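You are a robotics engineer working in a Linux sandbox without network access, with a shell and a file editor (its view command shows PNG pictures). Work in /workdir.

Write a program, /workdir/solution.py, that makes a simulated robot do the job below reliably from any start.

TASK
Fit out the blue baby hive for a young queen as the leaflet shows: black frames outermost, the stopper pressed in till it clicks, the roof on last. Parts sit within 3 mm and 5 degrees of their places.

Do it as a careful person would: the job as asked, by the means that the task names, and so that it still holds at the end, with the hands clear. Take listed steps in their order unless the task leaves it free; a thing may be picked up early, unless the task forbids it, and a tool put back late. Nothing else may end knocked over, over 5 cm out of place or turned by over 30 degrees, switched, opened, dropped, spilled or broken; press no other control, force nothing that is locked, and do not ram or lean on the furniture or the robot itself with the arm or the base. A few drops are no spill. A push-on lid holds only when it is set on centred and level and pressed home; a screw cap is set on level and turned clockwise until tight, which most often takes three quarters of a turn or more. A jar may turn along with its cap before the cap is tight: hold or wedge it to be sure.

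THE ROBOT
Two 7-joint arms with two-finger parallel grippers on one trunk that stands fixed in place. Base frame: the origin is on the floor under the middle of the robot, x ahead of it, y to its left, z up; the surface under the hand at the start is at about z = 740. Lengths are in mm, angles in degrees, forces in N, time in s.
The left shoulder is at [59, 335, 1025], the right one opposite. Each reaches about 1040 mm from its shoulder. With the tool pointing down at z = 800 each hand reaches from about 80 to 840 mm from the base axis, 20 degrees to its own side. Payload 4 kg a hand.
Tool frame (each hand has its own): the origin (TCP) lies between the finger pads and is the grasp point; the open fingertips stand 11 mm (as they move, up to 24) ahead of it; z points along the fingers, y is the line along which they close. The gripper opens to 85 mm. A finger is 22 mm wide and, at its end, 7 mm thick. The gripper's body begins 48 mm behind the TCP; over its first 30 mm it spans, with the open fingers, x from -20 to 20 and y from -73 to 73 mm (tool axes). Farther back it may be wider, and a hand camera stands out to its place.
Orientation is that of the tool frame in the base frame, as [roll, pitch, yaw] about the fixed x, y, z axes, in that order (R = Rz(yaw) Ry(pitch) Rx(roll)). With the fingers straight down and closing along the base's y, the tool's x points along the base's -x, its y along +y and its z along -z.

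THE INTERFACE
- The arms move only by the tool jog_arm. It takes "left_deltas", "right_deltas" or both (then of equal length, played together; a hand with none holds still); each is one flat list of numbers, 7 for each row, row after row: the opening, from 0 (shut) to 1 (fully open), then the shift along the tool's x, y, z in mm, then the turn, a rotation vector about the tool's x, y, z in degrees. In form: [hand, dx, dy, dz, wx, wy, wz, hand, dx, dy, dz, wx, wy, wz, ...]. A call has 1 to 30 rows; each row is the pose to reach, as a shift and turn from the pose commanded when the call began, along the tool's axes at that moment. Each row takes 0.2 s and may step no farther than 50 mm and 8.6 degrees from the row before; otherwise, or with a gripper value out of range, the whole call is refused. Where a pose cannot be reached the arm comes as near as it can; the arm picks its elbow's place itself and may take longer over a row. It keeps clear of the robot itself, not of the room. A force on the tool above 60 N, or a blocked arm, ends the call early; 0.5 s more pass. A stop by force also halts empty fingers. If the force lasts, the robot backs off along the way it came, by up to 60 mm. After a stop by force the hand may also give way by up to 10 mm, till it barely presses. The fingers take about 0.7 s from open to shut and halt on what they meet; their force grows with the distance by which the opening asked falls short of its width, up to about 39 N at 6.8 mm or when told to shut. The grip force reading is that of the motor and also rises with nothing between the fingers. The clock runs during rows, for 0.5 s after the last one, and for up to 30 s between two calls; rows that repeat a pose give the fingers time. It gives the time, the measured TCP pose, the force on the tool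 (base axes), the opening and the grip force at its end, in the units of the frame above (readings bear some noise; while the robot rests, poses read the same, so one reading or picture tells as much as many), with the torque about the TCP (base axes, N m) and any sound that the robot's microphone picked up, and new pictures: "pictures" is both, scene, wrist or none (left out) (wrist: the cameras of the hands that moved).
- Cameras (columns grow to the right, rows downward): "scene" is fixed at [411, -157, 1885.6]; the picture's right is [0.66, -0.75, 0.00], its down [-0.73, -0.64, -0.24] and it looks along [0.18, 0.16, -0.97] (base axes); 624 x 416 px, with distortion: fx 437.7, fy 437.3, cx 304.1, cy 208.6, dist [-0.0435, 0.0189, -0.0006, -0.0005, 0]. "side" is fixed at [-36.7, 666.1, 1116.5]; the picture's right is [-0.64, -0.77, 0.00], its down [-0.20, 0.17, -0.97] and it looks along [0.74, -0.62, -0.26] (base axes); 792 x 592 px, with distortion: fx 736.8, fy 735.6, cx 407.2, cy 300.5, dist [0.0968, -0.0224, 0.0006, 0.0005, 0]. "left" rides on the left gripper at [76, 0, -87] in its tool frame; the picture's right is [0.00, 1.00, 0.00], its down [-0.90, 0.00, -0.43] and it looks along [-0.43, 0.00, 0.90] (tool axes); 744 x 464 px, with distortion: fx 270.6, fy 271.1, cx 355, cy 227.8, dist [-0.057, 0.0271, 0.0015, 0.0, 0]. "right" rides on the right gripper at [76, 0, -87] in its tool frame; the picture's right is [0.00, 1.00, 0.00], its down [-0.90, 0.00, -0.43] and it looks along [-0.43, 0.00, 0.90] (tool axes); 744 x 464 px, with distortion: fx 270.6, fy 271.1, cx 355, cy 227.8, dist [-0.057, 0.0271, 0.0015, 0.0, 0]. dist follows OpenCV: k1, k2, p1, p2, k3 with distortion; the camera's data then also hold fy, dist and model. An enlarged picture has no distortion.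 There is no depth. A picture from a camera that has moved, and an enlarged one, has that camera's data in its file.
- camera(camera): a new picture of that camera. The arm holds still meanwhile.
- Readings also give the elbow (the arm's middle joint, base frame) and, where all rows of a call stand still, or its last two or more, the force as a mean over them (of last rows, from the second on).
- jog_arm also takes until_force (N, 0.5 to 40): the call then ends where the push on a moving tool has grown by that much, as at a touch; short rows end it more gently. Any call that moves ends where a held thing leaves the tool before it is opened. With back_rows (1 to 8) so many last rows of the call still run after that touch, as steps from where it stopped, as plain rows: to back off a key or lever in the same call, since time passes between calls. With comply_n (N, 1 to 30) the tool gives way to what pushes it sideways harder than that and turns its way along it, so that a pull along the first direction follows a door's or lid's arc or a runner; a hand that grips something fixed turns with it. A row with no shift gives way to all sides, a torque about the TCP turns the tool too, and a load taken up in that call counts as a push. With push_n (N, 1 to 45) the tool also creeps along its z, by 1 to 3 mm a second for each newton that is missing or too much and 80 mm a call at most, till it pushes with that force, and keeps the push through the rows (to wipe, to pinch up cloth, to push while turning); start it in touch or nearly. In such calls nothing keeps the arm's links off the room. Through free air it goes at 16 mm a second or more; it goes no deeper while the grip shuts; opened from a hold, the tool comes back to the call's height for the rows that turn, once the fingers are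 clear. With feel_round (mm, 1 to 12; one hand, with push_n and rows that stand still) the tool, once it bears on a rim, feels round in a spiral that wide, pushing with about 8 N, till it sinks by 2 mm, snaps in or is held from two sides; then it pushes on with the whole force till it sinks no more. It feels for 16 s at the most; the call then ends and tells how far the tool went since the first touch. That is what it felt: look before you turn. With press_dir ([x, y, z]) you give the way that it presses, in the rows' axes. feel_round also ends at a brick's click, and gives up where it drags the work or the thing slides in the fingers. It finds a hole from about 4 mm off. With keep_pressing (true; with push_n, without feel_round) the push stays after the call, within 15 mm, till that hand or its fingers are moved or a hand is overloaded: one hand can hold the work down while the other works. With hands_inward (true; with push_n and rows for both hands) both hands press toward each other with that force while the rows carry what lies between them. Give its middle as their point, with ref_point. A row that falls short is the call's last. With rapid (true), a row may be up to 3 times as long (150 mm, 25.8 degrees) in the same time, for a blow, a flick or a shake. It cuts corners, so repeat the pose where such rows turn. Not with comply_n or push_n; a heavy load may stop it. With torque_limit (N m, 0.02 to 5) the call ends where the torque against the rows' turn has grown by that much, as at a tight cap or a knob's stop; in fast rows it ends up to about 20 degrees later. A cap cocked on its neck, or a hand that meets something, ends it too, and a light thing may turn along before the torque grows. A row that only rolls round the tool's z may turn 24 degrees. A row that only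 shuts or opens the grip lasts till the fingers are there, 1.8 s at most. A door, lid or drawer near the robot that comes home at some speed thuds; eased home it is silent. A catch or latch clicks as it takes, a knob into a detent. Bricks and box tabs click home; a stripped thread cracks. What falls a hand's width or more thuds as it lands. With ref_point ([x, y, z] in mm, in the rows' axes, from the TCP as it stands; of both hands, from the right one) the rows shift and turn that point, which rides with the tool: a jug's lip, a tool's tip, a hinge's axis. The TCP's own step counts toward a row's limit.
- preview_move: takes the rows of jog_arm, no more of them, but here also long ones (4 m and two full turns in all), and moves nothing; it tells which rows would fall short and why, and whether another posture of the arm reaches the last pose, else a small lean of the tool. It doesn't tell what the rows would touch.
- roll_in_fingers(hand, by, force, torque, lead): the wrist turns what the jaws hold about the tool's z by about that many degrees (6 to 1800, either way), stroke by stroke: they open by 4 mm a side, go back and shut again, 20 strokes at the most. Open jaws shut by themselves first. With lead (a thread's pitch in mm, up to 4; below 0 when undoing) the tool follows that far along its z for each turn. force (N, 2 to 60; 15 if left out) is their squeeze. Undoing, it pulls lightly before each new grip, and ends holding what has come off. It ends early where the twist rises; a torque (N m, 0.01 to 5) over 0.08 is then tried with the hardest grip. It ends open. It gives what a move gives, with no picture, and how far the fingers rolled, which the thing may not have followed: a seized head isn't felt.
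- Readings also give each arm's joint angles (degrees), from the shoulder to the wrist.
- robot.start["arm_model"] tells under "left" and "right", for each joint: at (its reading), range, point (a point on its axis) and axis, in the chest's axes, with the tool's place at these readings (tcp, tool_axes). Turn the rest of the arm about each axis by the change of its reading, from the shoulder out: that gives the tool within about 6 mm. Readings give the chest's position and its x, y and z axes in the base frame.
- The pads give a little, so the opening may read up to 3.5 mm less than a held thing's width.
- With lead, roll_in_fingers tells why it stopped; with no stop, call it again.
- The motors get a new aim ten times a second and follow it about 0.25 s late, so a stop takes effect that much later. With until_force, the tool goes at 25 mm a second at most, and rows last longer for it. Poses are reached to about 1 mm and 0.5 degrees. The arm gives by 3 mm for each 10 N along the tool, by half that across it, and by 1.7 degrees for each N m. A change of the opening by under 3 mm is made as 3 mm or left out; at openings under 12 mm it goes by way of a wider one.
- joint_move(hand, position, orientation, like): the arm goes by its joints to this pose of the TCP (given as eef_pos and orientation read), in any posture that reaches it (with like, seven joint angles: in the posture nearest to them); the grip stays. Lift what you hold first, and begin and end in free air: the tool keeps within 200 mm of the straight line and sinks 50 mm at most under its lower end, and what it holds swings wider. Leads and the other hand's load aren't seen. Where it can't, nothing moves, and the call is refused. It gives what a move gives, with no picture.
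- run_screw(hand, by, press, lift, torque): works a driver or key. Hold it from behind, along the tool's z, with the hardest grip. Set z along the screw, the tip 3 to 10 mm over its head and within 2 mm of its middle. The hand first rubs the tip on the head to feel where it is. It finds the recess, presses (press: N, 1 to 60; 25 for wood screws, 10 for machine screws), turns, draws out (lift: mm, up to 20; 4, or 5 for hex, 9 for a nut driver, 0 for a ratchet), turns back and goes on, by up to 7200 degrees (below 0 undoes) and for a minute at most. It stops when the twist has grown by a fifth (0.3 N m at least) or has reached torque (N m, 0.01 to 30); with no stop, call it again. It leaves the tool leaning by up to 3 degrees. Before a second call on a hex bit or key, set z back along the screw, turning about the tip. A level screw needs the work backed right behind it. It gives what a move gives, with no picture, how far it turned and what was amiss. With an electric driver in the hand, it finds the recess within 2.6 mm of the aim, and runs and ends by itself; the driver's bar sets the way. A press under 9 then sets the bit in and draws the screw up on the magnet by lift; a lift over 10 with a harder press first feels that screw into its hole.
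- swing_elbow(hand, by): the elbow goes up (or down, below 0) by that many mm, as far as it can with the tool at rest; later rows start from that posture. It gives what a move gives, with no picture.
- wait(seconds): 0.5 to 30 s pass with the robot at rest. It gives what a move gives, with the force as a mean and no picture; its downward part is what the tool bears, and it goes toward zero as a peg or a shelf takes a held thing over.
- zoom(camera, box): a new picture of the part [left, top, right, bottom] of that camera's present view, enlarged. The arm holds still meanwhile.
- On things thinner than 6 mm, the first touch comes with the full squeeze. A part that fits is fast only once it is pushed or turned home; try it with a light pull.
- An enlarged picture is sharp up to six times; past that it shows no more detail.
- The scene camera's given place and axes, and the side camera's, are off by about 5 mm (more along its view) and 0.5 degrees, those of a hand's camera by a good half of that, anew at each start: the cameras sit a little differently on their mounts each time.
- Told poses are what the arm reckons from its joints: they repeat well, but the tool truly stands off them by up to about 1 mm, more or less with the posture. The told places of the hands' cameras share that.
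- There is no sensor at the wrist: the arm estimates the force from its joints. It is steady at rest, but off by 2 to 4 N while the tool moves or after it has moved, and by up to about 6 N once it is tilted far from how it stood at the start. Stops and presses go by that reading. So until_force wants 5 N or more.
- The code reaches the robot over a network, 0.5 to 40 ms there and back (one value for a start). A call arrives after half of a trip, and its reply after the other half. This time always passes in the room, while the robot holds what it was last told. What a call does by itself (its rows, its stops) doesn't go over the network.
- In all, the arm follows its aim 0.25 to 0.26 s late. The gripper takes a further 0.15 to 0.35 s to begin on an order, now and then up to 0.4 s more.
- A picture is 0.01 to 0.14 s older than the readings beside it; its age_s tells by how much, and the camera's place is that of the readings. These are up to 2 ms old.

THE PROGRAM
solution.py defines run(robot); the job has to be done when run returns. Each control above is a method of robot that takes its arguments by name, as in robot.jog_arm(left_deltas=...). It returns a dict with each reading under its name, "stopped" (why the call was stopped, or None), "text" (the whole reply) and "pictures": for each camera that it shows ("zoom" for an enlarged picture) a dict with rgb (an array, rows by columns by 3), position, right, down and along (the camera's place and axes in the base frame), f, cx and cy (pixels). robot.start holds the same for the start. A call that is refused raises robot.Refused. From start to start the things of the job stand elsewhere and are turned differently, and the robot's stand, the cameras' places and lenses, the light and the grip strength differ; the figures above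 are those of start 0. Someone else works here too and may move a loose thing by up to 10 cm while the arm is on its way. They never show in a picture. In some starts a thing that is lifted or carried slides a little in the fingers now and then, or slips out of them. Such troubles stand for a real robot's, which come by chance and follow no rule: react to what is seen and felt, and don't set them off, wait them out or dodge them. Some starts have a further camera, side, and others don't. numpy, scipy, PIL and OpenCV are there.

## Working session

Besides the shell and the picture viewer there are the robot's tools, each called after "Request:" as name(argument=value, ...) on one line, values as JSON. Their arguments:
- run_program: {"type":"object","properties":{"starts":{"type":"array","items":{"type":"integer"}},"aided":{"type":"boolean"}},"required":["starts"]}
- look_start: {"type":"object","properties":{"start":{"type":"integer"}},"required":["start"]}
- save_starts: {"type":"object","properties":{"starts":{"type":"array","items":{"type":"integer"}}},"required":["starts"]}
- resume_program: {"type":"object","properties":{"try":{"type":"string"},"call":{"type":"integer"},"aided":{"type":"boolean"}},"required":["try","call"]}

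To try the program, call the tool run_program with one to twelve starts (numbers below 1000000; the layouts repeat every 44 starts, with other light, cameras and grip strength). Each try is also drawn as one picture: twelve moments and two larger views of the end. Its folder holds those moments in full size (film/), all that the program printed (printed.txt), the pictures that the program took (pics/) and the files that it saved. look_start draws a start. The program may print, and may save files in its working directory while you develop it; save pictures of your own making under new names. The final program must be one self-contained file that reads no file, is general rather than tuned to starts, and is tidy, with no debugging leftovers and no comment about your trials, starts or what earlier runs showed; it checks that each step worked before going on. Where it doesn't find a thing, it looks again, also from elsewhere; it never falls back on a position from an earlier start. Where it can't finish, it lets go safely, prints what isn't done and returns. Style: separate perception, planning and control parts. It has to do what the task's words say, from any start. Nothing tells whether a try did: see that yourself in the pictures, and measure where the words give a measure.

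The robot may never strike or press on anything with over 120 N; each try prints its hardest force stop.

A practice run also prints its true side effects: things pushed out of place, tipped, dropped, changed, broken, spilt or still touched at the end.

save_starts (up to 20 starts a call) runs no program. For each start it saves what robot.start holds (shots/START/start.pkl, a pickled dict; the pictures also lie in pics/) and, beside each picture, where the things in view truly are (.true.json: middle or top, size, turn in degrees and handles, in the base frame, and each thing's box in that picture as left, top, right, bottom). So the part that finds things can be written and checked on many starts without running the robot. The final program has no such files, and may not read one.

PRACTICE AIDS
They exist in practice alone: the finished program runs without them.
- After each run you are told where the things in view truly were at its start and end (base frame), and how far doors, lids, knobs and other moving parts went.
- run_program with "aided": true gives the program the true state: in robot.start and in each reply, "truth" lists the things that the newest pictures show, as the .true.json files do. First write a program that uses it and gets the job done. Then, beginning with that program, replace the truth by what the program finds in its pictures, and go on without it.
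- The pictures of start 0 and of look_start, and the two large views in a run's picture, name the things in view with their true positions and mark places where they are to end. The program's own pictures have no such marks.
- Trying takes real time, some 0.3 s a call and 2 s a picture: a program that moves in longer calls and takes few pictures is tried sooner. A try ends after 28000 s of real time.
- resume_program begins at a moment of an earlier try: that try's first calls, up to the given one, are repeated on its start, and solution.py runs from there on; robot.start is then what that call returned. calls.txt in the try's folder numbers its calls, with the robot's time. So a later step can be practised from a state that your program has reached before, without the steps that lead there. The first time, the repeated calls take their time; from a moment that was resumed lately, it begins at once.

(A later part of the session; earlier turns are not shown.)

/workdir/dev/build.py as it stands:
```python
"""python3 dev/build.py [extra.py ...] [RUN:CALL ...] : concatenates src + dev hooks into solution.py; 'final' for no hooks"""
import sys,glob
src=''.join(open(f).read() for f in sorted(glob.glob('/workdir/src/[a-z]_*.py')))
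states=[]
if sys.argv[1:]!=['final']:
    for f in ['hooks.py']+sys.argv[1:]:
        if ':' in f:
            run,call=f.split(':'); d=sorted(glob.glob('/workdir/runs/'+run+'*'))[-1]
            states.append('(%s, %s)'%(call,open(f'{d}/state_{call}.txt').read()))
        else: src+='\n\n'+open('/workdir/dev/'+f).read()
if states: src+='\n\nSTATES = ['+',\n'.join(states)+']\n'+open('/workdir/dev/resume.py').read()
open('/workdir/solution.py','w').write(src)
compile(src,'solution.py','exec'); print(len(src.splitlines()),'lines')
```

```bash
cd /workdir && cat dev/hooks.py dev/trace.py dev/goon.py | head -150; python3 dev/build.py trace.py goon.py; python3 -c "
for s in (31,313,317,322,326,334): print(s, s%44)"; ls runs | sed 's/.*start//' | sort -n | uniq | tr '\n' ' '
```

```text
# ---------------- development hooks ----------------
import pickle, time, os, traceback
np.set_printoptions(suppress=True, linewidth=220, precision=2)
DEV = dict(n=0, calls=0, views=[], truth={}, t0=time.process_time())
def P(M): return '[%.1f %.1f %.1f | %.1f %.1f %.1f]' % (*M[:3, 3], *Rotation.from_matrix(M[:3, :3]).as_euler('xyz', degrees=True))
def log(*a): print('c%d v%d' % (DEV['calls'], DEV['n']), *a)
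class Spy:
    def __init__(s, r): s.r = r; s.start = r.start; s.Refused = r.Refused
    def __getattr__(s, name):
        f = getattr(s.r, name)
        def g(**kw):
            try: r = f(**kw)
            except s.Refused as e:
                print('! refused c%d' % DEV['calls'], name, kw.get('hand'), str(e)[-45:]); raise
            DEV['calls'] += 1
            for t in r.get('truth', []) or []: DEV['truth'].setdefault(t['name'], []).append((DEV['calls'], t))
            DEV['last_truth'] = r.get('truth')
            if name not in ('zoom', 'camera', 'preview_move'):
                h = kw.get('hand') or ('left' if 'left_deltas' in kw else 'right')
                extra = {k: v for k, v in r.items() if not k.startswith(('left_', 'right_', 'chest')) and 'joints allow' not in k and k not in ('text', 't', 'pictures', 'stopped', 'truth')}
                print('   .c%d' % DEV['calls'], name[:5], h[0], 't%.0f' % r['t'], r[h + '_eef_pos'], 'w', r[h + '_gripper_width'], r[h + '_gripper_force'], 'F', r[h + '_ft_force'], 'q', [round(x) for x in r[h + '_joint angles']], {k: v for k, v in kw.items() if k in ('until_force', 'push_n')} or '', r['stopped'] or '', extra or '')
            return r
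        return g
_look = Arm.look
def look(s, points=None):
    v = _look(s, points); DEV['n'] += 1; v.n = DEV['n']; v.hand = s.hand
    v.rec = dict(n=v.n, call=DEV['calls'], hand=s.hand, jpg=cv2.imencode('.jpg', v.image.astype(np.uint8), [cv2.IMWRITE_JPEG_QUALITY, 96, cv2.IMWRITE_JPEG_SAMPLING_FACTOR, cv2.IMWRITE_JPEG_SAMPLING_FACTOR_444])[1], told=v.told, pose=v.pose.copy(), f=v.focal, c=v.principal, tools=[(a.pose, a.width) for a in (s, s.partner)], truth=DEV.get('last_truth'), before=snapshot(), after=None)
    DEV['views'].append((v.rec, v)); flush(4); return v
Arm.look = look
def shape_name(sh): return [k for k, x in globals().items() if x is sh and k.isupper()][0]
def snapshot():
    job = DEV.get('job')
    return [(t.name, shape_name(t.shape), t.pose.copy()) for t in job.scene.known()] if job else []
def mark(views):
    for v in views:
        if hasattr(v, 'rec'): v.rec['after'] = snapshot(); v.rec['pose_after'] = v.pose.copy()
def flush(keep):
    while len(DEV['views']) > keep:
        rec, v = DEV['views'].pop(0)
        with open('views.pkl', 'ab') as f: pickle.dump(rec, f)
def dev_run(robot, main):
    import sys
    out = sys.stdout; sys.stdout = open('log.txt', 'w', buffering=1)
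    try: main(Spy(robot))
    except Exception: traceback.print_exc(file=sys.stdout); traceback.print_exc(file=out, limit=-3)
    finally:
        flush(0); log('cpu', time.process_time() - DEV['t0']); sys.stdout.close(); sys.stdout = out
        print(''.join(l for l in open('log.txt') if l.startswith(('!', 'Not done', 'Done')))[-DEV.get('tail', 900):])
def E_(e): return '%.2f/%.2f/%d' % (e.edges, e.colour, e.length)
def wrapm(cls, name, after=None, before=None):
    f = getattr(cls, name)
    def g(s, *a, **k):
        if before: before(s, *a, **k)
        r = f(s, *a, **k)
        if after: after(r, s, *a, **k)
        return r
    setattr(cls, name, g)
def rel(step): return to_twist(inv(step.target()) @ step.part.pose)
def a_confirm(r, s, views, thing, *a): mark(views); log('confirm', thing.name, r, P(thing.pose), E_(evidence(views[-1:], thing, s.known())))
def a_search(r, s, views, thing, *a): mark(views); log('search', thing.name, r and P(thing.pose), r and E_(evidence(views, thing, s.known())))
def a_track(r, s, views, thing, *a, **k):
    mark(views); log('track', thing.name, r, [E_(evidence([v], thing, s.known())) for v in views], P(thing.pose) if thing is s.hive else '')
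wrapm(Scene, 'confirm', a_confirm); wrapm(Scene, 'search', a_search); wrapm(Scene, 'track', a_track)
wrapm(Job, 'sense', lambda r, s, step, *a: log('  sense', step.part.name, rel(step), 'bias', to_twist(inv(s.scene.hive.pose) @ s.worker.partner.bias @ s.scene.hive.pose), 'hold', P(inv(s.worker.hold))))
def relm(step):
    if step.part.pose is None: return None
    m = shift(*step.part.shape.centre); return to_twist(inv(step.target() @ m) @ step.part.pose @ m)
wrapm(Job, 'inspect', lambda r, s, step: (mark([v for _, v in DEV['views'][-3:]]), log('inspect', step.part.name, r, relm(step)), (r and step.within((2.3, 4))) or print('! inspect', r, step.part.name, relm(step))))
wrapm(Job, 'lower', before=lambda s, step, drop: log('lower', step.part.name, drop))
wrapm(Job, 'press_home', lambda r, s, step: log('pressed', r))
wrapm(Job, 'take_stock', before=lambda s, arm, *a: s.hive_origin is not None and print('! stock again c%d' % DEV['calls'], arm.hand))
wrapm(Job, 'find_hive_again', before=lambda s, arm: print('! hive again c%d' % DEV['calls'], arm.hand))
_trouble = Trouble.__init__
def _note_trouble(s, *a): _trouble(s, *a); print('! c%d' % DEV['calls'], *a)
Trouble.__init__ = _note_trouble
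def truth_log(s):
    for t in DEV.get('last_truth') or []: print('   T', t['name'], t['centre'], t['yaw'], t['tilt'])
wrapm(Job, 'calibrate', lambda r, s, arm: log('mount', arm.hand, to_twist(arm.mount), P(s.scene.hive.pose)))
def save_state(s, step=None):
    sc = s.scene; allt = [sc.hive, sc.board, *sc.inner_parts, *sc.top_parts]
    st = dict(poses=[None if t.pose is None else t.pose.tolist() for t in allt], seats=[(allt.index(p), allt.index(b), r.tolist()) for p, (b, r) in sc.seats.items()], done=[s.steps.index(x) for x in s.done], origin=s.hive_origin.tolist(), seen=[(allt.index(t), p.pose.tolist()) for t, p in sc.last_seen.items()], pal={shape_name(k): {str(c): np.concatenate(b)[::2].tolist() for c, b in v.items()} for k, v in sc.palettes.items()}, arms=[(a.mount.tolist(), a.aim.tolist(), a.opening, a.camera.tolist(), a.bias.tolist()) for a in (s.left, s.right)], start={k: v for k, v in DEV['start'].items() if k in ('arm_model',)}, lens={h: {k: (np.asarray(v).tolist()) for k, v in DEV['start']['pictures'][h].items() if k != 'rgb'} for h in ('left', 'right')})
    open('state_%d.txt' % DEV['calls'], 'w').write(repr(st))
wrapm(Job, 'fit_part', before=lambda s, step: (log('======', step.part.name), save_state(s)))
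wrapm(Job, '__init__', lambda r, s, robot: DEV.update(job=s, start=robot.start))
_plan = plan_hive_pose
def plan_hive_pose(scene, *a):
    r = _plan(scene, *a); log('hive plan', P(scene.hive.pose), '->', P(r)); return r
def a_hunt(r, s, views, part, *a):
    for t, e in r[:4]: log('  hunt', part.name, P(t.pose), t.middle(), E_(e))
    if r:
        old = part.pose; part.pose = r[0][0].pose; mark(views); part.pose = old
def b_hunt(s, views, part, low, high, hints=()):
    with open('hunts.pkl', 'ab') as f: pickle.dump(dict(views=[v.n for v in views], name=part.name, shape=shape_name(part.shape), low=low, high=high, hints=list(hints), others=[(t.name, shape_name(t.shape), t.pose.copy()) for t in s.others(part)], pal={str(c): np.concatenate(b) for c, b in s.palettes[part.shape].items()}, truth=[t for t in DEV.get('last_truth') or []]), f)
wrapm(Scene, 'hunt', a_hunt, b_hunt)
def a_locate(r, s, part):
    names = {'black frame': 'foundation frame', 'stopper': 'feed hole stopper', 'roof': 'hive roof'}
    T = [t for c, t in DEV['truth'].get(names.get(part.name, part.name), []) if c >= DEV['calls'] - 8]
    t = min(T, key=lambda t: np.linalg.norm(t['centre'] - part.middle())) if T else None
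    print('! located c%d v%d' % (DEV['calls'], DEV['n']), part.name, part.middle().round(), 'lean %.0f' % lean_of(part.pose), t and ('err %.1f tilt %s' % (np.linalg.norm(t['centre'] - part.middle()), t['tilt'])))
wrapm(Job, 'locate', a_locate, lambda s, part: s.hive_origin is not None and save_state(s))
def G_(s, p): return p and '%s %s w%.1f ax%d cost %.1f skew%d open%.0f' % ('L' if p.chain is DEV['job'].left.chain else 'R', 'own' if p.grip in s.step.grips else 'any', p.grip.width, abs(p.grip.tool[:3, 1]).argmax(), p.grip.cost, p.skew, p.opening)
def a_pick(r, s, around):
    if DEV.get('whatif') or s.step not in DEV['job'].steps: return log('bare plan', bool(r))
    height = around.height
    log('plan', s.part.name, G_(s, r), r and P(r.tool(s.part.pose)), r and (r.entry[:3, 3], r.exit[:3, 3]), 'cpu %.1f' % (time.process_time() - DEV['t1']))
    if not r or r.skew or r.grip not in s.step.grips or r.chain is not s.chains[0]:
        print('! plan', G_(s, r))
        with open('plans.pkl', 'ab') as f: pickle.dump(dict(call=DEV['calls'], n=DEV['n'], step=DEV['job'].steps.index(s.step), things=snapshot(), part=s.part.pose, target=s.step.base.pose, height=height, failed=s.failed, table=DEV['job'].scene.table.pose), f)
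wrapm(Fetching, 'pick', a_pick, lambda *a: DEV.update(t1=time.process_time()))
wrapm(Job, 'meet', lambda r, s, pick: log('meet', r, 'hold moved', to_twist(inv(s.worker.grip.tool) @ inv(s.worker.hold))), lambda s, pick: print('! meet c%d v%d' % (DEV['calls'], DEV['n']), 'w%.1f ax%d' % (pick.grip.width, abs(pick.grip.tool[:3, 1]).argmax())))
wrapm(Scene, 'find_table_edge', lambda r, s, views, spot: log('table', r, P(s.table.pose), E_(evidence(views, s.table, s.known()))))
wrapm(Scene, 'confirm_fallen', lambda r, s, views, part: (mark(views), log('confirm_fallen', part.name, r, P(part.pose))))
wrapm(Job, 'take_up', lambda r, s, arm, part, pick: r or print('! take_up failed c%d' % DEV['calls']))
_plan_drag = plan_drag
def plan_drag(f, scene):
    t = time.process_time(); c, r = _plan_drag(f, scene); print('! drag c%d' % DEV['calls'], '%.0f' % c, r and ('L' if r.chain is DEV['job'].left.chain else 'R', P(r.tool), r.way.round()), '%.0fs' % (time.process_time() - t)); return c, r
_plan_room = plan_room
def plan_room(f, scene):
    t = time.process_time(); c, r = _plan_room(f, scene); print('! room %.0f' % c, r is not None and (r - scene.hive.pose)[:2, 3].round(), '%.0fs' % (time.process_time() - t)); return c, r
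_cost_after = cost_after
def cost_after(*a):
    DEV['whatif'] = True; r = _cost_after(*a); DEV['whatif'] = False; return r
_run = run
def run(robot): dev_run(robot, _run)
wrapm(Arm, 'move', lambda r, s, *t, **k: s.load and log('   res', s.load.name, r, (s.pose @ s.hold - t[-1] @ s.hold)[:3, 3], Rotation.from_matrix(s.pose[:3, :3] @ t[-1][:3, :3].T).as_rotvec(degrees=True)))
_pfp = plan_feeder_pose
def plan_feeder_pose(step, blocks):
    r = _pfp(step, blocks)
    m = [(apply(inv(step.target() @ p), t.middle()) - t.shape.centre)[:2].round(1) for t, p in [(step.part, np.eye(4))] + [(e.part, e.place) for e in blocks]]
    print('!' if r is not None or DEV.get('slid') else 'c%d' % DEV['calls'], 'feeder', *m, r is not None and 'slide'); DEV['slid'] = r is not None; return r
_fit_part = Job.fit_part
def fit_part(s, step):
    try:
        _fit_part(s, step)
        if step in DEV.get('dropped', ()): print('! RECOVERED', step.part.name)
    except Trouble as t:
        print('! SKIPPING', step.part.name)
        s.withdraw(); s.robot.camera(camera='scene')
        s.done.append(step)
        if step.part.pose is None: step.part.pose = shift(z=-1000)
        for o in s.open_steps():
            if o.base is step.part: s.done.append(o)
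            if o.part.pose is None: s.done.append(o); o.part.pose = shift(z=-1000)
Job.fit_part = lambda s, step: step in s.done or fit_part(s, step)
2908 lines
31 31
313 5
317 9
322 14
326 18
334 26
0 1 2 3 4 5 6 7 8 9 10 11 13 15 16 20 21 22 23 24 25 26 27 28 29 30 31 45 47 48 51 53 55 56 58 60 61 62 63 88 90 93 94 96 98 100 101 102 103 105 107 132 134 135 137 138 140 141 143 145 146 149 151 154 156 157 160 161 163 182 192 203 206 209 214 221 225 232 240 247 258 
```

Request:
run_program(starts=[31,313,317,322,326,334], aided=true)

```text
start 31: the program ran to its end; ended at 985 s after 608 calls; force stops 0; side effects: none; picture: runs/047_start31/film.png
truly, at the start (base frame, mm): baby hive middle [764.0, -67.0, 797.0], turned -115.0 degrees; queen excluder middle [602.0, 337.0, 796.0], turned -88.0 degrees; feeder middle [599.0, 405.0, 796.0], turned -88.0 degrees; fondant block middle [648.0, 184.0, 784.0], turned -88.0 degrees; entrance slide middle [638.0, 266.0, 774.0], turned -88.0 degrees; fondant block middle [578.0, 182.0, 784.0], turned -88.0 degrees; vent slide middle [568.0, 263.0, 774.0], turned -88.0 degrees; foundation frame middle [760.0, 349.0, 800.0], turned -88.0 degrees; comb frame middle [758.0, 399.0, 800.0], turned -88.0 degrees; comb frame middle [763.0, 249.0, 800.0], turned -88.0 degrees; comb frame middle [765.0, 199.0, 800.0], turned -88.0 degrees; foundation frame middle [762.0, 299.0, 800.0], turned -88.0 degrees; inner cover middle [612.0, -353.0, 759.0], turned -94.0 degrees; hive roof middle [768.0, -389.0, 777.0], turned -94.0 degrees; feed hole stopper middle [602.0, -503.0, 757.0], turned -94.0 degrees
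truly, at the end (base frame, mm): baby hive middle [725.0, -71.0, 797.0], turned -94.0 degrees; queen excluder middle [732.0, -145.0, 798.0], turned -93.0 degrees; feeder middle [729.0, -171.0, 798.0], turned -94.0 degrees; fondant block middle [707.0, -169.0, 790.0], turned -93.0 degrees; entrance slide middle [663.0, -7.0, 779.0], turned -94.0 degrees; fondant block middle [751.0, -173.0, 790.0], turned -94.0 degrees; vent slide middle [656.0, -126.0, 779.0], turned -94.0 degrees; foundation frame middle [743.0, 24.0, 804.0], turned -93.0 degrees; comb frame middle [738.0, -48.0, 804.0], turned -94.0 degrees; comb frame middle [736.0, -85.0, 804.0], turned -94.0 degrees; comb frame middle [740.0, -12.0, 804.0], turned -94.0 degrees; foundation frame middle [733.0, -120.0, 804.0], turned -94.0 degrees; inner cover middle [737.0, -71.0, 858.0], turned -94.0 degrees; hive roof middle [736.0, -72.0, 872.0], turned -94.0 degrees; feed hole stopper middle [731.0, -165.0, 857.0], turned -97.0 degrees
! feeder [-0.8  0.6] [-0.6  0.5] [-2.6  0.9] slide
! feeder [ 1.  -0.6] [ 0.9 -0.7] [-0.7 -0.9] False
Done: the hive is fitted out.

start 313: the program ran to its end; ended at 969 s after 593 calls; force stops 0; side effects: none; picture: runs/047_start313/film.png
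truly, at the start (base frame, mm): baby hive middle [736.0, -44.0, 797.0], turned -81.0 degrees; queen excluder middle [595.0, 329.0, 796.0], turned -85.0 degrees; feeder middle [589.0, 397.0, 796.0], turned -85.0 degrees; fondant block middle [648.0, 179.0, 784.0], turned -85.0 degrees; entrance slide middle [634.0, 260.0, 774.0], turned -85.0 degrees; fondant block middle [578.0, 173.0, 784.0], turned -85.0 degrees; vent slide middle [565.0, 254.0, 774.0], turned -85.0 degrees; foundation frame middle [752.0, 349.0, 800.0], turned -85.0 degrees; comb frame middle [748.0, 399.0, 800.0], turned -85.0 degrees; comb frame middle [761.0, 249.0, 800.0], turned -85.0 degrees; comb frame middle [765.0, 199.0, 800.0], turned -85.0 degrees; foundation frame middle [756.0, 299.0, 800.0], turned -85.0 degrees; inner cover middle [594.0, -334.0, 759.0], turned -92.0 degrees; hive roof middle [751.0, -366.0, 777.0], turned -92.0 degrees; feed hole stopper middle [588.0, -485.0, 757.0], turned -92.0 degrees
truly, at the end (base frame, mm): baby hive middle [712.0, -43.0, 797.0], turned -87.0 degrees; queen excluder middle [727.0, -117.0, 798.0], turned -87.0 degrees; feeder middle [728.0, -142.0, 798.0], turned -87.0 degrees; fondant block middle [707.0, -142.0, 790.0], turned -87.0 degrees; entrance slide middle [643.0, 13.0, 779.0], turned -87.0 degrees; fondant block middle [751.0, -141.0, 790.0], turned -87.0 degrees; vent slide middle [650.0, -106.0, 779.0], turned -87.0 degrees; foundation frame middle [719.0, 53.0, 804.0], turned -87.0 degrees; comb frame middle [724.0, -56.0, 804.0], turned -87.0 degrees; comb frame middle [720.0, 16.0, 804.0], turned -87.0 degrees; comb frame middle [722.0, -19.0, 804.0], turned -87.0 degrees; foundation frame middle [727.0, -92.0, 804.0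], turned -87.0 degrees; inner cover middle [724.0, -42.0, 858.0], turned -87.0 degrees; hive roof middle [723.0, -43.0, 872.0], turned -87.0 degrees; feed hole stopper middle [729.0, -136.0, 857.0], turned -99.0 degrees; roof board middle [681.0, -363.0, 744.0], turned -92.0 degrees
! refused c456 joint_move right it found no way there; nothing moved
! take_up failed c502
! stock again c502 right
Done: the hive is fitted out.

start 317: the program ran to its end; ended at 984 s after 599 calls; force stops 0; side effects: none; picture: runs/047_start317/film.png
truly, at the start (base frame, mm): baby hive middle [734.0, -25.0, 797.0], turned -107.0 degrees; queen excluder middle [609.0, 330.0, 796.0], turned -92.0 degrees; feeder middle [612.0, 398.0, 796.0], turned -92.0 degrees; fondant block middle [643.0, 175.0, 784.0], turned -92.0 degrees; entrance slide middle [639.0, 257.0, 774.0], turned -92.0 degrees; fondant block middle [573.0, 177.0, 784.0], turned -92.0 degrees; vent slide middle [569.0, 260.0, 774.0], turned -92.0 degrees; foundation frame middle [767.0, 330.0, 800.0], turned -92.0 degrees; comb frame middle [769.0, 380.0, 800.0], turned -92.0 degrees; comb frame middle [763.0, 230.0, 800.0], turned -92.0 degrees; comb frame middle [761.0, 180.0, 800.0], turned -92.0 degrees; foundation frame middle [765.0, 280.0, 800.0], turned -92.0 degrees; inner cover middle [587.0, -322.0, 759.0], turned -91.0 degrees; hive roof middle [744.0, -350.0, 777.0], turned -91.0 degrees; feed hole stopper middle [584.0, -473.0, 757.0], turned -91.0 degrees; comb board middle [687.0, 283.0, 787.0], turned -92.0 degrees
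truly, at the end (base frame, mm): baby hive middle [702.0, -18.0, 797.0], turned -94.0 degrees; queen excluder middle [708.0, -94.0, 798.0], turned -94.0 degrees; feeder middle [706.0, -118.0, 798.0], turned -94.0 degrees; fondant block middle [685.0, -117.0, 790.0], turned -94.0 degrees; entrance slide middle [641.0, 46.0, 779.0], turned -94.0 degrees; fondant block middle [728.0, -119.0, 790.0], turned -95.0 degrees; vent slide middle [632.0, -73.0, 779.0], turned -94.0 degrees; foundation frame middle [710.0, -68.0, 804.0], turned -94.0 degrees; comb frame middle [715.0, 4.0, 804.0], turned -94.0 degrees; comb frame middle [718.0, 39.0, 804.0], turned -94.0 degrees; comb frame middle [713.0, -32.0, 804.0], turned -94.0 degrees; foundation frame middle [720.0, 75.0, 804.0], turned -94.0 degrees; inner cover middle [714.0, -19.0, 858.0], turned -94.0 degrees; hive roof middle [712.0, -20.0, 872.0], turned -94.0 degrees; feed hole stopper middle [707.0, -113.0, 857.0], turned -83.0 degrees; roof board middle [674.0, -349.0, 744.0], turned -91.0 degrees
! feeder [-1.   0.6] [-2.7  0.6] slide
! feeder [ 0.6 -0.1] [0.  0.1] False
! feeder [0.4 1. ] [0.  1.2] [0.  2.3] slide
! feeder [0.  0.2] [-0.4  0.4] [-0.3  0.9] False
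Done: the hive is fitted out.

start 322: the program ran to its end; ended at 960 s after 584 calls; force stops 0; side effects: none; picture: runs/047_start322/film.png
truly, at the start (base frame, mm): baby hive middle [752.0, 3.0, 797.0], turned -80.0 degrees; queen excluder middle [587.0, 350.0, 796.0], turned -89.0 degrees; feeder middle [586.0, 419.0, 796.0], turned -89.0 degrees; fondant block middle [630.0, 197.0, 784.0], turned -89.0 degrees; entrance slide middle [622.0, 279.0, 774.0], turned -89.0 degrees; fondant block middle [560.0, 196.0, 784.0], turned -89.0 degrees; vent slide middle [552.0, 278.0, 774.0], turned -89.0 degrees; foundation frame middle [745.0, 360.0, 800.0], turned -89.0 degrees; comb frame middle [744.0, 410.0, 800.0], turned -89.0 degrees; comb frame middle [747.0, 260.0, 800.0], turned -89.0 degrees; comb frame middle [748.0, 210.0, 800.0], turned -89.0 degrees; foundation frame middle [746.0, 310.0, 800.0], turned -89.0 degrees; inner cover middle [590.0, -310.0, 759.0], turned -92.0 degrees; hive roof middle [747.0, -341.0, 777.0], turned -92.0 degrees; feed hole stopper middle [584.0, -461.0, 757.0], turned -92.0 degrees
truly, at the end (base frame, mm): baby hive middle [721.0, -4.0, 797.0], turned -86.0 degrees; queen excluder middle [738.0, -77.0, 798.0], turned -86.0 degrees; feeder middle [739.0, -102.0, 798.0], turned -86.0 degrees; fondant block middle [716.0, -103.0, 790.0], turned -82.0 degrees; entrance slide middle [651.0, 51.0, 779.0], turned -86.0 degrees; fondant block middle [761.0, -99.0, 790.0], turned -85.0 degrees; vent slide middle [659.0, -68.0, 779.0], turned -86.0 degrees; foundation frame middle [724.0, 92.0, 804.0], turned -86.0 degrees; comb frame middle [729.0, 20.0, 804.0], turned -86.0 degrees; comb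 frame middle [732.0, -16.0, 804.0], turned -86.0 degrees; comb frame middle [727.0, 56.0, 804.0], turned -86.0 degrees; foundation frame middle [735.0, -51.0, 804.0], turned -86.0 degrees; inner cover middle [732.0, -3.0, 858.0], turned -86.0 degrees; hive roof middle [731.0, -3.0, 872.0], turned -86.0 degrees; feed hole stopper middle [739.0, -97.0, 857.0], turned -82.0 degrees; comb board middle [668.0, 308.0, 787.0], turned -89.0 degrees
! inspect True fondant block [-0.79  1.46 -2.67  0.25 -0.44  1.23]
! take_up failed c183
! stock again c183 left
Done: the hive is fitted out.

start 326: the program ran to its end; ended at 861 s after 530 calls; force stops 0; side effects: none; picture: runs/047_start326/film.png
truly, at the start (base frame, mm): baby hive middle [716.0, -8.0, 797.0], turned -90.0 degrees; queen excluder middle [597.0, 344.0, 796.0], turned -86.0 degrees; feeder middle [592.0, 413.0, 796.0], turned -86.0 degrees; fondant block middle [648.0, 194.0, 784.0], turned -86.0 degrees; entrance slide middle [636.0, 275.0, 774.0], turned -86.0 degrees; fondant block middle [579.0, 189.0, 784.0], turned -86.0 degrees; vent slide middle [566.0, 270.0, 774.0], turned -86.0 degrees; foundation frame middle [754.0, 362.0, 800.0], turned -86.0 degrees; comb frame middle [751.0, 412.0, 800.0], turned -86.0 degrees; comb frame middle [762.0, 263.0, 800.0], turned -86.0 degrees; comb frame middle [765.0, 213.0, 800.0], turned -86.0 degrees; foundation frame middle [758.0, 313.0, 800.0], turned -86.0 degrees; inner cover middle [592.0, -315.0, 759.0], turned -90.0 degrees; hive roof middle [750.0, -340.0, 777.0], turned -90.0 degrees; feed hole stopper middle [592.0, -466.0, 757.0], turned -90.0 degrees; comb board middle [680.0, 307.0, 787.0], turned -86.0 degrees
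truly, at the end (base frame, mm): baby hive middle [716.0, -8.0, 797.0], turned -90.0 degrees; queen excluder middle [727.0, -82.0, 798.0], turned -90.0 degrees; feeder middle [727.0, -107.0, 798.0], turned -90.0 degrees; fondant block middle [703.0, -108.0, 790.0], turned -90.0 degrees; entrance slide middle [651.0, 51.0, 779.0], turned -90.0 degrees; fondant block middle [748.0, -108.0, 790.0], turned -88.0 degrees; vent slide middle [650.0, -68.0, 779.0], turned -90.0 degrees; foundation frame middle [728.0, 87.0, 804.0], turned -90.0 degrees; comb frame middle [728.0, 51.0, 804.0], turned -90.0 degrees; comb frame middle [728.0, 15.0, 804.0], turned -90.0 degrees; comb frame middle [727.0, -21.0, 804.0], turned -90.0 degrees; foundation frame middle [727.0, -57.0, 804.0], turned -90.0 degrees; inner cover middle [727.0, -8.0, 858.0], turned -90.0 degrees; hive roof middle [727.0, -9.0, 872.0], turned -91.0 degrees; feed hole stopper middle [727.0, -102.0, 857.0], turned -94.0 degrees; comb board middle [680.0, 307.0, 787.0], turned -86.0 degrees
Done: the hive is fitted out.

start 334: the program ran to its end; ended at 919 s after 561 calls; force stops 0; side effects: none; picture: runs/047_start334/film.png
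truly, at the start (base frame, mm): baby hive middle [703.0, -54.0, 797.0], turned -70.0 degrees; queen excluder middle [593.0, 345.0, 796.0], turned -89.0 degrees; feeder middle [592.0, 413.0, 796.0], turned -89.0 degrees; fondant block middle [637.0, 192.0, 784.0], turned -89.0 degrees; entrance slide middle [628.0, 274.0, 774.0], turned -89.0 degrees; fondant block middle [567.0, 191.0, 784.0], turned -89.0 degrees; vent slide middle [558.0, 273.0, 774.0], turned -89.0 degrees; foundation frame middle [751.0, 355.0, 800.0], turned -89.0 degrees; comb frame middle [750.0, 405.0, 800.0], turned -89.0 degrees; comb frame middle [753.0, 255.0, 800.0], turned -89.0 degrees; comb frame middle [755.0, 205.0, 800.0], turned -89.0 degrees; foundation frame middle [752.0, 305.0, 800.0], turned -89.0 degrees; inner cover middle [607.0, -344.0, 759.0], turned -91.0 degrees; hive roof middle [764.0, -371.0, 777.0], turned -91.0 degrees; feed hole stopper middle [604.0, -495.0, 757.0], turned -91.0 degrees
truly, at the end (base frame, mm): baby hive middle [665.0, -54.0, 797.0], turned -73.0 degrees; queen excluder middle [697.0, -121.0, 798.0], turned -73.0 degrees; feeder middle [705.0, -146.0, 798.0], turned -73.0 degrees; fondant block middle [685.0, -151.0, 790.0], turned -73.0 degrees; entrance slide middle [585.0, -15.0, 779.0], turned -73.0 degrees; fondant block middle [726.0, -139.0, 790.0], turned -74.0 degrees; vent slide middle [619.0, -129.0, 779.0], turned -73.0 degrees; foundation frame middle [649.0, 40.0, 804.0], turned -73.0 degrees; comb frame middle [679.0, -63.0, 804.0], turned -74.0 degrees; comb frame middle [669.0, -28.0, 804.0], turned -74.0 degrees; comb frame middle [658.0, 7.0, 804.0], turned -74.0 degrees; foundation frame middle [689.0, -97.0, 804.0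], turned -74.0 degrees; inner cover middle [676.0, -50.0, 858.0], turned -74.0 degrees; hive roof middle [676.0, -50.0, 872.0], turned -73.0 degrees; feed hole stopper middle [703.0, -140.0, 857.0], turned -101.0 degrees; comb board middle [674.0, 303.0, 787.0], turned -89.0 degrees
Done: the hive is fitted out.
```

```bash
cd /workdir && python3 dev/err.py '047_*' ; grep -n "fondant" runs/047_start322/log.txt | head -40; python3 dev/build.py final; cmp solution.py dev/final_b.py && echo same
```

```text
_start31 14 parts; worst foundation 1.3 [-1.   0.8 -0.3] | feed 1.3 [-0.6  1.1  0.5] | inner 1.3 [-0.8  1.   0.2] | angle max 0.7 tilt 1
start313 14 parts; worst foundation 1.5 [ 0.8  1.2 -0.3] | foundation 1.5 [-0.5  1.3 -0.3] | fondant 1.2 [-0.9  0.5  0.5] | angle max 0.2 tilt 1
start317 14 parts; worst hive 1.6 [ 1.3 -0.9  0. ] | comb 1.5 [ 1.   1.  -0.3] | queen 1.2 [1.2 0.3 0. ] | angle max 1.0 tilt 2
start322 14 parts; worst fondant 1.9 [-1.8 -0.1  0.5] | fondant 1.7 [-1.1 -1.2  0.5] | comb 1.3 [-0.3 -1.3 -0.3] | angle max 3.8 tilt 2
start326 14 parts; worst fondant 1.5 [ 0.6 -1.3  0.5] | vent 1.5 [ 1.5 -0.2  0. ] | hive 0.9 [0.9 0.  0. ] | angle max 2.4 tilt 1
start334 14 parts; worst fondant 2.0 [-0.9  1.8  0.5] | entrance 1.7 [-1.7  0.3  0. ] | comb 1.4 [-1.4  0.1 -0.3] | angle max 1.0 tilt 1
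queen excluder     [-0.   0.3  0. ] [0.7 0.3 0. ] max 1.2
feeder             [-0.1 -0.1  0. ] [0.3 0.5 0. ] max 0.9
fondant block      [-0.3  0.   0.5] [0.8 0.8 0. ] max 2.0
entrance slide     [-0.7 -0.2  0. ] [0.6 0.3 0. ] max 1.7
vent slide         [ 0.4 -0.4  0. ] [0.6 0.4 0. ] max 1.5
foundation frame   [-0.2  0.4 -0.3] [0.7 0.7 0. ] max 1.5
comb frame         [-0.2  0.2 -0.3] [0.6 0.6 0. ] max 1.5
inner cover        [-0.3  0.6  0.2] [0.3 0.4 0. ] max 1.3
hive roof          [ 0.4 -0.2  0. ] [0.7 0.6 0. ] max 1.6
feed hole stopper  [-0.2  0.6  0.5] [0.4 0.3 0. ] max 1.3
55:c46 v14 search fondant block [561.2 195.0 747.0 | -0.2 0.3 91.0] 0.82/0.99/686
56:c46 v14 search fondant block [631.2 196.4 747.1 | 0.1 0.3 91.5] 0.85/0.94/620
182:c138 v39 ====== fondant block
183:c138 v39 plan fondant block L own w21.0 ax0 cost 0.0 skew0 open35 [554.1 195.3 832.2 | 179.7 -40.2 1.2] (array([ 0.,  0., -0.]), array([ 0.,  0., -0.])) cpu 0.2
187:c142 v40 confirm fondant block True [559.8 194.7 748.7 | -0.0 0.6 -89.0] 0.99/1.00/162
190:c145 v41 confirm fondant block True [560.0 194.7 748.5 | 0.4 -0.0 -89.1] 0.91/1.00/220
197:c151 v41    res fondant block True [-0.29 -0.35 -0.27] [-0.22  0.06 -0.11]
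199:c152 v41    res fondant block True [ 0.42  0.08 -0.13] [-0.02 -0.11 -0.08]
201:c153 v41    res fondant block True [0.42 0.08 0.11] [-0.02 -0.11 -0.08]
205:c155 v43 track fondant block True ['0.96/0.98/108', '0.85/1.00/306'] 
206:c155 v43   sense fondant block [ -2.27   3.36 126.21   0.21   0.82   0.06] bias [ 0.28  1.58  0.83  0.1  -0.08 -0.27] hold [-0.2 -6.7 85.7 | 179.0 -40.0 90.9]
208:c156 v43    res fondant block True [ 0.28  0.59 -0.44] [0.03 0.18 0.02]
210:c157 v43    res fondant block True [ 0.58  0.35 -0.54] [0.03 0.18 0.02]
214:c159 v45 track fondant block True ['0.94/1.00/106', '0.85/0.93/152'] 
215:c159 v45   sense fondant block [ 0.56  1.11 72.98 -0.52 -0.72  0.13] bias [ 0.05  0.96  0.45 -0.01 -0.09 -0.28] hold [0.2 -6.5 85.6 | 180.0 -40.4 90.1]
217:c160 v45    res fondant block True [ 0.3   0.13 -0.7 ] [0.04 0.24 0.17]
218:c160 v45 lower fondant block 43.0
220:c161 v45    res fondant block True [ 0.09  0.28 -0.2 ] [0.04 0.24 0.17]
224:c163 v47 track fondant block True ['0.97/1.00/106', '0.64/0.79/36'] 
225:c163 v47   sense fondant block [-0.07  0.08 42.97 -0.55 -0.09  0.42] bias [-0.13  1.12  0.77  0.01 -0.03 -0.32] hold [0.3 -6.8 85.2 | -179.9 -40.7 89.8]
235:c173 v50 inspect fondant block True [-0.79  1.46 -2.67  0.25 -0.44  1.23]
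236:! inspect True fondant block [-0.79  1.46 -2.67  0.25 -0.44  1.23]
238:c173 v50 ====== fondant block
239:c173 v50 plan fondant block L own w21.0 ax0 cost 0.0 skew0 open35 [624.6 196.6 832.4 | 179.7 -39.9 1.7] (array([ 0.,  0., -0.]), array([ 0.,  0., -0.])) cpu 0.1
242:c176 v51 confirm fondant block True [629.9 195.9 748.9 | -0.0 0.6 -89.0] 0.99/1.00/170
245:c179 v52 confirm fondant block True [630.0 195.8 748.7 | 0.4 -0.1 -89.0] 0.92/1.00/220
262:c189 v54 search fondant block [631.3 196.7 747.4 | -0.2 0.4 91.5] 0.81/0.88/720
265:c189 v54 plan fondant block L own w21.0 ax0 cost 0.0 skew0 open35 [624.2 197.1 832.6 | 179.5 -40.2 1.9] (array([ 0.,  0., -0.]), array([ 0.,  0., -0.])) cpu 0.7
269:c193 v55 confirm fondant block True [629.5 196.2 748.6 | -0.0 0.6 -89.0] 0.99/1.00/148
272:c196 v56 confirm fondant block True [629.5 196.3 748.2 | 0.1 0.2 -89.1] 0.92/1.00/220
287:c210 v56    res fondant block True [ 0.07  0.41 -0.66] [-0.02 -0.08 -0.41]
289:c211 v56    res fondant block True [-1.28  0.61  0.2 ] [-0.42  0.   -0.14]
291:c212 v56    res fondant block True [-1.18  0.71  0.52] [-0.42  0.   -0.14]
295:c214 v58 track fondant block True ['0.93/1.00/104', '0.90/0.99/286'] 
296:c214 v58   sense fondant block [ -1.25  -4.69 127.56  -0.15  -0.83  -0.07] bias [-0.45  0.96  0.26 -0.02  0.03 -0.24] hold [0.3 -7.3 85.4 | -179.5 -40.2 89.6]
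298:c215 v58    res fondant block True [-0.45  0.24  0.27] [-0.37 -0.08  0.01]
300:c216 v58    res fondant block True [-1.24  0.21  0.27] [-0.37 -0.08 -0.09]
304:c218 v60 track fondant block True ['0.97/1.00/104', '0.80/0.87/134'] 
305:c218 v60   sense fondant block [-0.29 -2.3  73.17 -0.29 -0.1  -0.25] bias [-0.25  0.85  0.1  -0.04 -0.03 -0.33] hold [-0.1 -7.4 85.6 | -179.8 -40.6 90.0]
307:c219 v60    res fondant block True [-1.22  0.2   0.36] [-0.12  0.29 -0.25]
2758 lines
same
```

```bash
cd /workdir && sed -n 245,290p runs/047_start322/log.txt | cut -c1-260; echo ------; grep -n "take_up failed" runs/047_start313/log.txt; n=$(grep -n "take_up failed" runs/047_start313/log.txt | cut -d: -f1); sed -n $((n-22)),$((n+35))p runs/047_start313/log.txt | cut -c1-260
```

```text
c179 v52 confirm fondant block True [630.0 195.8 748.7 | 0.4 -0.1 -89.0] 0.92/1.00/220
   .c180 jog_a l t335 [622.8, 194.7, 895.9] w 35.2 0.1 F [-2.4, -1.2, 0.6] q [-18, 46, -61, 113, 103, 52, -104]   
   .c181 jog_a l t338 [623.3, 194.9, 851.9] w 35.2 0.1 F [1.9, 0.9, 0.8] q [-16, 52, -57, 116, 113, 54, -112] {'until_force': 6.0} stopped in row 3 (left hand): the force on the tool changed by as much as was asked; the commanded pose now lies on the row's lin
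   .c182 jog_a l t339 [623.2, 194.9, 851.8] w 35.2 0.1 F [1.9, 0.9, 0.8] q [-16, 52, -57, 116, 113, 54, -112]   
   .c183 jog_a l t341 [623.3, 195.9, 904.0] w 35.2 0.0 F [1.0, 1.6, -0.3] q [-18, 45, -60, 114, 102, 51, -104]   
! take_up failed c183
! stock again c183 left
   .c184 jog_a l t344 [655.5, 354.0, 1012.0] w 35.2 0.1 F [0.0, -0.7, -0.2] q [-44, 48, -80, 86, 62, 65, -38]   
   .c185 jog_a l t345 [655.5, 353.7, 1011.8] w 35.2 0.1 F [0.0, -0.8, -0.2] q [-44, 48, -80, 86, 62, 65, -38]   
   .c187 jog_a l t347 [650.0, 214.0, 1012.5] w 35.2 0.1 F [-0.1, 0.3, -0.5] q [-25, 45, -75, 84, 64, 67, -53]   
   .c188 jog_a l t348 [650.0, 213.8, 1012.3] w 35.2 0.0 F [-0.1, 0.2, -0.5] q [-25, 46, -75, 84, 64, 67, -53]   
c189 v54 search comb board [669.3 308.0 740.3 | 0.1 0.0 -89.0] 0.59/0.85/7968
c189 v54 search black frame [744.7 357.0 757.3 | -1.1 -1.5 -88.4] 0.71/0.98/1224
c189 v54 search black frame [747.3 309.5 757.4 | 0.3 0.3 -88.8] 0.71/0.97/1506
c189 v54 search comb frame [748.9 210.4 756.6 | -0.3 1.0 -89.1] 0.85/0.99/1251
c189 v54 search comb frame [745.4 409.9 756.8 | -0.0 0.2 -88.8] 0.75/1.00/1299
c189 v54 search comb frame [748.2 259.5 757.2 | 0.1 0.2 -88.9] 0.74/1.00/1581
c189 v54 search fondant block [631.3 196.7 747.4 | -0.2 0.4 91.5] 0.81/0.88/720
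c189 v54 search entrance slide [633.9 278.6 747.3 | 1.4 -0.8 -88.5] 0.94/0.99/103
c189 v54 search vent slide [564.9 277.6 748.9 | 0.6 0.4 -92.7] 0.71/0.76/96
c189 v54 plan fondant block L own w21.0 ax0 cost 0.0 skew0 open35 [624.2 197.1 832.6 | 179.5 -40.2 1.9] (array([ 0.,  0., -0.]), array([ 0.,  0., -0.])) cpu 0.7
   .c190 jog_a l t367 [649.9, 213.8, 1012.3] w 84.8 0.0 F [-0.1, 0.2, -0.6] q [-25, 46, -75, 84, 64, 67, -53]   
   .c191 jog_a l t370 [625.4, 117.8, 896.5] w 84.8 0.0 F [0.5, 0.8, 1.5] q [5, 39, -37, 108, 94, 40, -109]   
   .c192 jog_a l t371 [625.6, 117.9, 896.6] w 84.8 0.1 F [0.6, 0.8, 1.4] q [5, 39, -37, 108, 94, 40, -109]   
c193 v55 confirm fondant block True [629.5 196.2 748.6 | -0.0 0.6 -89.0] 0.99/1.00/148
   .c194 jog_a l t372 [622.4, 196.4, 895.5] w 84.8 0.0 F [-0.2, 1.7, -0.8] q [-4, 35, -35, 114, 100, 33, -109]   
   .c195 jog_a l t373 [622.5, 196.0, 895.4] w 84.8 0.1 F [-0.1, 1.7, -0.7] q [-4, 35, -35, 114, 100, 33, -109]   
c196 v56 confirm fondant block True [629.5 196.3 748.2 | 0.1 0.2 -89.1] 0.92/1.00/220
   .c197 jog_a l t375 [622.4, 196.0, 895.3] w 34.8 0.1 F [-0.2, 1.8, -0.7] q [-4, 35, -35, 114, 100, 33, -109]   
   .c198 jog_a l t379 [621.7, 196.4, 833.2] w 34.8 0.1 F [-0.7, 1.9, 2.5] q [-4, 44, -36, 117, 118, 38, -125] {'until_force': 6.0}  
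   .c199 jog_a l t380 [621.7, 196.4, 833.3] w 20.8 1.5 F [-0.8, 1.7, 2.7] q [-4, 44, -36, 117, 118, 38, -125]   
   .c200 wait r t381 [639.8, -252.0, 952.3] w 85.2 0.1 F [3.2, 1.2, -1.7] q [-55, 68, -60, 93, 148, -39, -65]   
   .c201 wait r t382 [639.8, -252.0, 952.3] w 85.2 0.0 F [3.3, 1.4, -1.7] q [-55, 68, -60, 93, 148, -39, -65]   
   .c202 jog_a l t384 [621.7, 196.4, 833.3] w 34.4 0.0 F [-0.7, 1.9, 2.5] q [-4, 44, -36, 117, 118, 38, -125]   
   .c203 jog_a l t385 [621.7, 196.4, 833.3] w 20.8 1.0 F [-0.7, 1.9, 2.6] q [-4, 44, -36, 117, 118, 38, -125]   
   .c204 wait r t386 [639.8, -252.0, 952.3] w 85.2 0.2 F [3.3, 1.2, -1.5] q [-55, 68, -60, 93, 148, -39, -65]   
   .c205 wait r t387 [639.8, -252.0, 952.3] w 85.2 0.0 F [3.4, 1.5, -1.5] q [-55, 68, -60, 93, 148, -39, -65]   
   .c206 jog_a l t389 [621.7, 196.4, 833.3] w 34.8 0.1 F [-0.7, 1.9, 2.5] q [-4, 44, -36, 117, 118, 38, -125]   
   .c207 jog_a l t390 [621.7, 196.4, 833.3] w 20.8 2.4 F [-0.6, 1.9, 2.5] q [-4, 44, -36, 117, 118, 38, -125]   
   .c208 wait r t391 [639.8, -252.0, 952.3] w 85.2 0.0 F [3.4, 1.4, -1.8] q [-55, 68, -60, 93, 148, -39, -65]   
   .c209 wait r t392 [639.8, -252.0, 952.3] w 85.2 0.1 F [3.2, 1.3, -1.6] q [-55, 68, -60, 93, 148, -39, -65]   
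   .c210 jog_a l t394 [622.5, 196.4, 857.8] w 20.8 1.9 F [1.1, 0.5, -0.9] q [-4, 40, -35, 116, 112, 36, -120]   
c210 v56    res fondant block True [ 0.07  0.41 -0.66] [-0.02 -0.08 -0.41]
   .c211 jog_a l t400 [705.8, -103.8, 965.3] w 20.4 1.9 F [-0.8, 2.2, -0.7] q [31, 56, -37, 54, 70, 64, -78]   
c211 v56    res fondant block True [-1.28  0.61  0.2 ] [-0.42  0.   -0.14]
   .c212 jog_a l t401 [705.9, -103.7, 965.6] w 20.4 2.5 F [-0.8, 2.1, -0.9] q [31, 56, -37, 54, 70, 64, -78]   
------
724:! take_up failed c502
   .c483 jog_a r t788 [718.6, -43.7, 920.2] w 85.0 0.1 F [-0.8, -0.9, 1.9] q [12, 48, -34, 77, 65, 44, -70]   
   .c484 jog_a r t790 [652.3, -88.3, 949.6] w 85.0 0.0 F [-2.0, -0.4, 2.3] q [5, 39, -39, 87, 56, 46, -64]   
   .c485 jog_a r t791 [652.4, -88.1, 949.2] w 85.0 0.1 F [-2.1, -0.4, 2.2] q [5, 39, -39, 87, 56, 46, -64]   
   .c487 jog_a r t793 [647.9, -8.0, 949.1] w 85.0 0.0 F [-0.8, 0.0, 0.1] q [15, 43, -38, 78, 57, 53, -69]   
   .c488 jog_a r t794 [648.0, -8.0, 949.4] w 85.0 0.1 F [-0.8, 0.0, 0.1] q [15, 43, -38, 78, 57, 53, -69]   
c490 v147 track hive True ['0.91/0.93/2608'] [724.1 -43.8 739.9 | 0.1 -0.1 -87.0]
c490 v147 track hive True ['0.94/0.85/1632', '0.93/0.81/1672'] [724.0 -43.7 740.0 | 0.1 -0.1 -87.0]
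c490 v147 inspect inner cover True [ 0.13  0.34  0.05 -0.02  0.03  0.04]
c490 v147 ====== stopper
c490 v147 plan stopper R own w32.0 ax0 cost 0.0 skew0 open46 [587.3 -486.6 781.3 | 180.0 -29.2 29.5] (array([ 0.,  0., -0.]), array([ 0.,  0., -0.])) cpu 0.2
   .c491 jog_a r t800 [547.7, -417.0, 908.4] w 85.0 0.1 F [0.3, 0.7, 1.3] q [-69, 48, -73, 110, 50, 35, 5]   
   .c492 jog_a r t801 [547.8, -416.8, 908.5] w 85.0 0.0 F [0.1, 0.8, 1.2] q [-69, 48, -73, 110, 50, 35, 5]   
c493 v148 confirm stopper True [588.8 -485.9 748.8 | -0.2 -0.5 -82.4] 0.97/1.00/214
   .c494 jog_a r t803 [587.5, -486.8, 909.0] w 85.0 0.0 F [-1.1, 0.0, 1.9] q [-70, 55, -74, 99, 49, 43, 14]   
   .c495 jog_a r t804 [587.4, -486.8, 909.1] w 85.0 0.0 F [-1.3, -0.1, 2.0] q [-70, 55, -74, 99, 49, 43, 14]   
c496 v149 confirm stopper True [588.7 -485.8 749.7 | -0.1 -0.8 -83.0] 0.92/0.99/192
   .c497 jog_a r t806 [587.4, -486.8, 909.1] w 46.4 0.0 F [-1.2, 0.0, 1.9] q [-70, 55, -74, 99, 49, 43, 14]   
   .c498 jog_a r t812 [586.7, -485.7, 782.9] w 46.4 0.1 F [-0.3, 0.6, 0.9] q [-63, 61, -56, 105, 63, 24, 4] {'until_force': 6.0}  
   .c499 jog_a r t813 [586.7, -485.8, 782.9] w 0.0 34.4 F [-0.4, 0.4, 0.9] q [-63, 61, -56, 105, 63, 24, 4]   
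   .c500 jog_a r t815 [586.7, -485.7, 782.9] w 45.6 0.1 F [-0.4, 0.5, 1.0] q [-63, 61, -56, 105, 63, 24, 4]   
   .c501 jog_a r t816 [586.7, -485.8, 782.9] w 45.6 0.0 F [-0.4, 0.5, 1.0] q [-63, 61, -56, 105, 63, 24, 4]   
   .c502 jog_a r t820 [586.9, -486.5, 918.5] w 45.6 0.1 F [-1.1, -0.1, 0.3] q [-70, 53, -74, 99, 48, 42, 13]   
! take_up failed c502
! stock again c502 right
   .c503 jog_a r t823 [572.9, -489.5, 1014.7] w 45.6 0.1 F [-0.2, 0.3, 0.9] q [-65, 33, -68, 96, 40, 49, -18]   
   .c504 jog_a r t824 [573.0, -489.4, 1014.6] w 45.6 0.0 F [-0.2, 0.2, 0.9] q [-65, 33, -68, 96, 40, 49, -18]   
   .c506 jog_a r t826 [583.5, -349.0, 1014.5] w 45.6 0.0 F [0.3, -0.8, 2.0] q [-45, 27, -63, 99, 42, 49, -37]   
   .c507 jog_a r t827 [583.4, -349.4, 1014.2] w 45.6 0.0 F [0.3, -0.6, 2.1] q [-45, 27, -63, 99, 42, 49, -37]   
c508 v151 search roof [751.6 -366.2 748.0 | -0.0 -0.2 87.7] 0.91/0.99/4208
c508 v151 search stopper [595.6 -398.2 749.4 | -0.2 0.3 0.1] 0.87/0.99/468
c508 v151 plan stopper R own w32.0 ax0 cost 0.0 skew0 open46 [594.3 -399.4 782.8 | -179.9 -29.6 43.0] (array([ 0.,  0., -0.]), array([ 0.,  0., -0.])) cpu 0.1
   .c509 jog_a r t834 [583.4, -349.4, 1014.2] w 85.0 0.0 F [0.3, -0.6, 2.1] q [-45, 27, -63, 99, 42, 49, -37]   
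   .c510 jog_a r t838 [539.7, -340.9, 908.9] w 85.0 0.1 F [-0.2, 0.5, 2.3] q [-63, 51, -78, 112, 51, 38, 8]   
   .c511 jog_a r t838 [539.7, -340.9, 909.1] w 85.0 0.1 F [-0.3, 0.6, 2.3] q [-63, 51, -78, 112, 51, 38, 8]   
c512 v152 confirm stopper True [595.7 -398.4 749.2 | 0.4 -0.4 -86.6] 0.95/1.00/216
   .c513 jog_a r t840 [594.0, -400.1, 909.3] w 85.0 0.1 F [-0.9, 0.7, 3.7] q [-63, 59, -79, 98, 51, 48, 19]   
   .c514 jog_a r t841 [593.8, -400.2, 909.4] w 85.0 0.0 F [-1.2, 0.4, 3.6] q [-63, 59, -79, 98, 51, 48, 19]   
c515 v153 confirm stopper True [595.6 -398.6 748.8 | 0.1 -0.5 -84.9] 0.92/0.99/192
   .c516 jog_a r t843 [593.8, -399.8, 909.5] w 46.4 0.1 F [-1.5, -0.4, 3.0] q [-63, 59, -79, 99, 51, 48, 19]   
   .c517 jog_a r t844 [594.7, -400.1, 917.5] w 46.4 0.2 F [-0.3, 0.8, 2.5] q [-63, 60, -81, 96, 50, 51, 22]   
   .c518 jog_a r t845 [594.6, -400.2, 917.6] w 46.4 0.0 F [-0.5, 0.8, 2.6] q [-63, 60, -81, 96, 50, 51, 22]   
   .c519 jog_a r t852 [593.7, -399.6, 781.9] w 46.4 0.2 F [-2.5, 0.9, 2.7] q [-59, 68, -66, 102, 62, 34, 17] {'until_force': 6.0}  
   .c520 jog_a r t853 [593.7, -399.7, 782.2] w 32.0 42.8 F [-2.5, 1.0, 2.9] q [-59, 68, -66, 102, 62, 34, 17]   
   .c521 jog_a r t855 [593.6, -400.0, 806.7] w 32.0 43.2 F [-0.4, 0.6, 1.9] q [-60, 66, -68, 102, 60, 37, 18]   
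c521 v153    res stopper True [-0.71 -0.3  -0.4 ] [-0.    0.27 -0.07]
   .c522 jog_a r t861 [726.8, -139.0, 927.6] w 32.0 42.5 F [-2.1, -1.1, 3.2] q [-19, 56, -63, 75, 53, 48, -7]   
c522 v153    res stopper True [-0.55 -0.15  0.2 ] [-0.04  0.16  0.26]
   .c523 jog_a r t862 [727.2, -139.0, 914.7] w 32.0 42.7 F [-2.6, -0.6, 1.3] q [-19, 58, -63, 76, 55, 46, -8]   
c523 v153    res stopper True [-0.1  -0.11 -0.2 ] [0.02 0.09 0.26]
c525 v155 track hive True ['0.91/0.96/2728'] [723.8 -43.8 740.0 | 0.0 -0.1 -87.0]
c525 v155 track hive True ['0.97/0.95/1244'] [724.2 -43.6 739.8 | 0.0 -0.1 -87.0]
c525 v155 track inner cover True ['0.94/1.00/843', '0.90/0.97/909'] 
c525 v155 track stopper True ['0.78/0.97/168', '0.78/0.85/152'] 
c525 v155   sense stopper [ 0.98  0.01 33.44  0.16  0.13  0.24] bias [ 0.82  1.1   0.25 -0.04  0.01  0.18] hold [-1.2 -2.6 33.7 | 179.9 -29.7 90.1]
   .c526 jog_a r t864 [726.2, -138.4, 915.1] w 32.0 42.9 F [-1.3, -0.5, 1.2] q [-19, 58, -63, 76, 55, 46, -8] {'until_force': 6.0}  
c526 v155    res stopper True [-0.44 -0.2  -0.17] [0.14 0.03 0.24]
   .c527 jog_a r t865 [726.7, -138.6, 892.9] w 32.0 42.9 F [-1.4, -0.6, 3.3] q [-18, 59, -61, 78, 56, 44, -9] {'until_force': 6.0}  
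c527 v155    res stopper True [ 0.07 -0.38 -0.37] [0.14 0.03 0.24]
```

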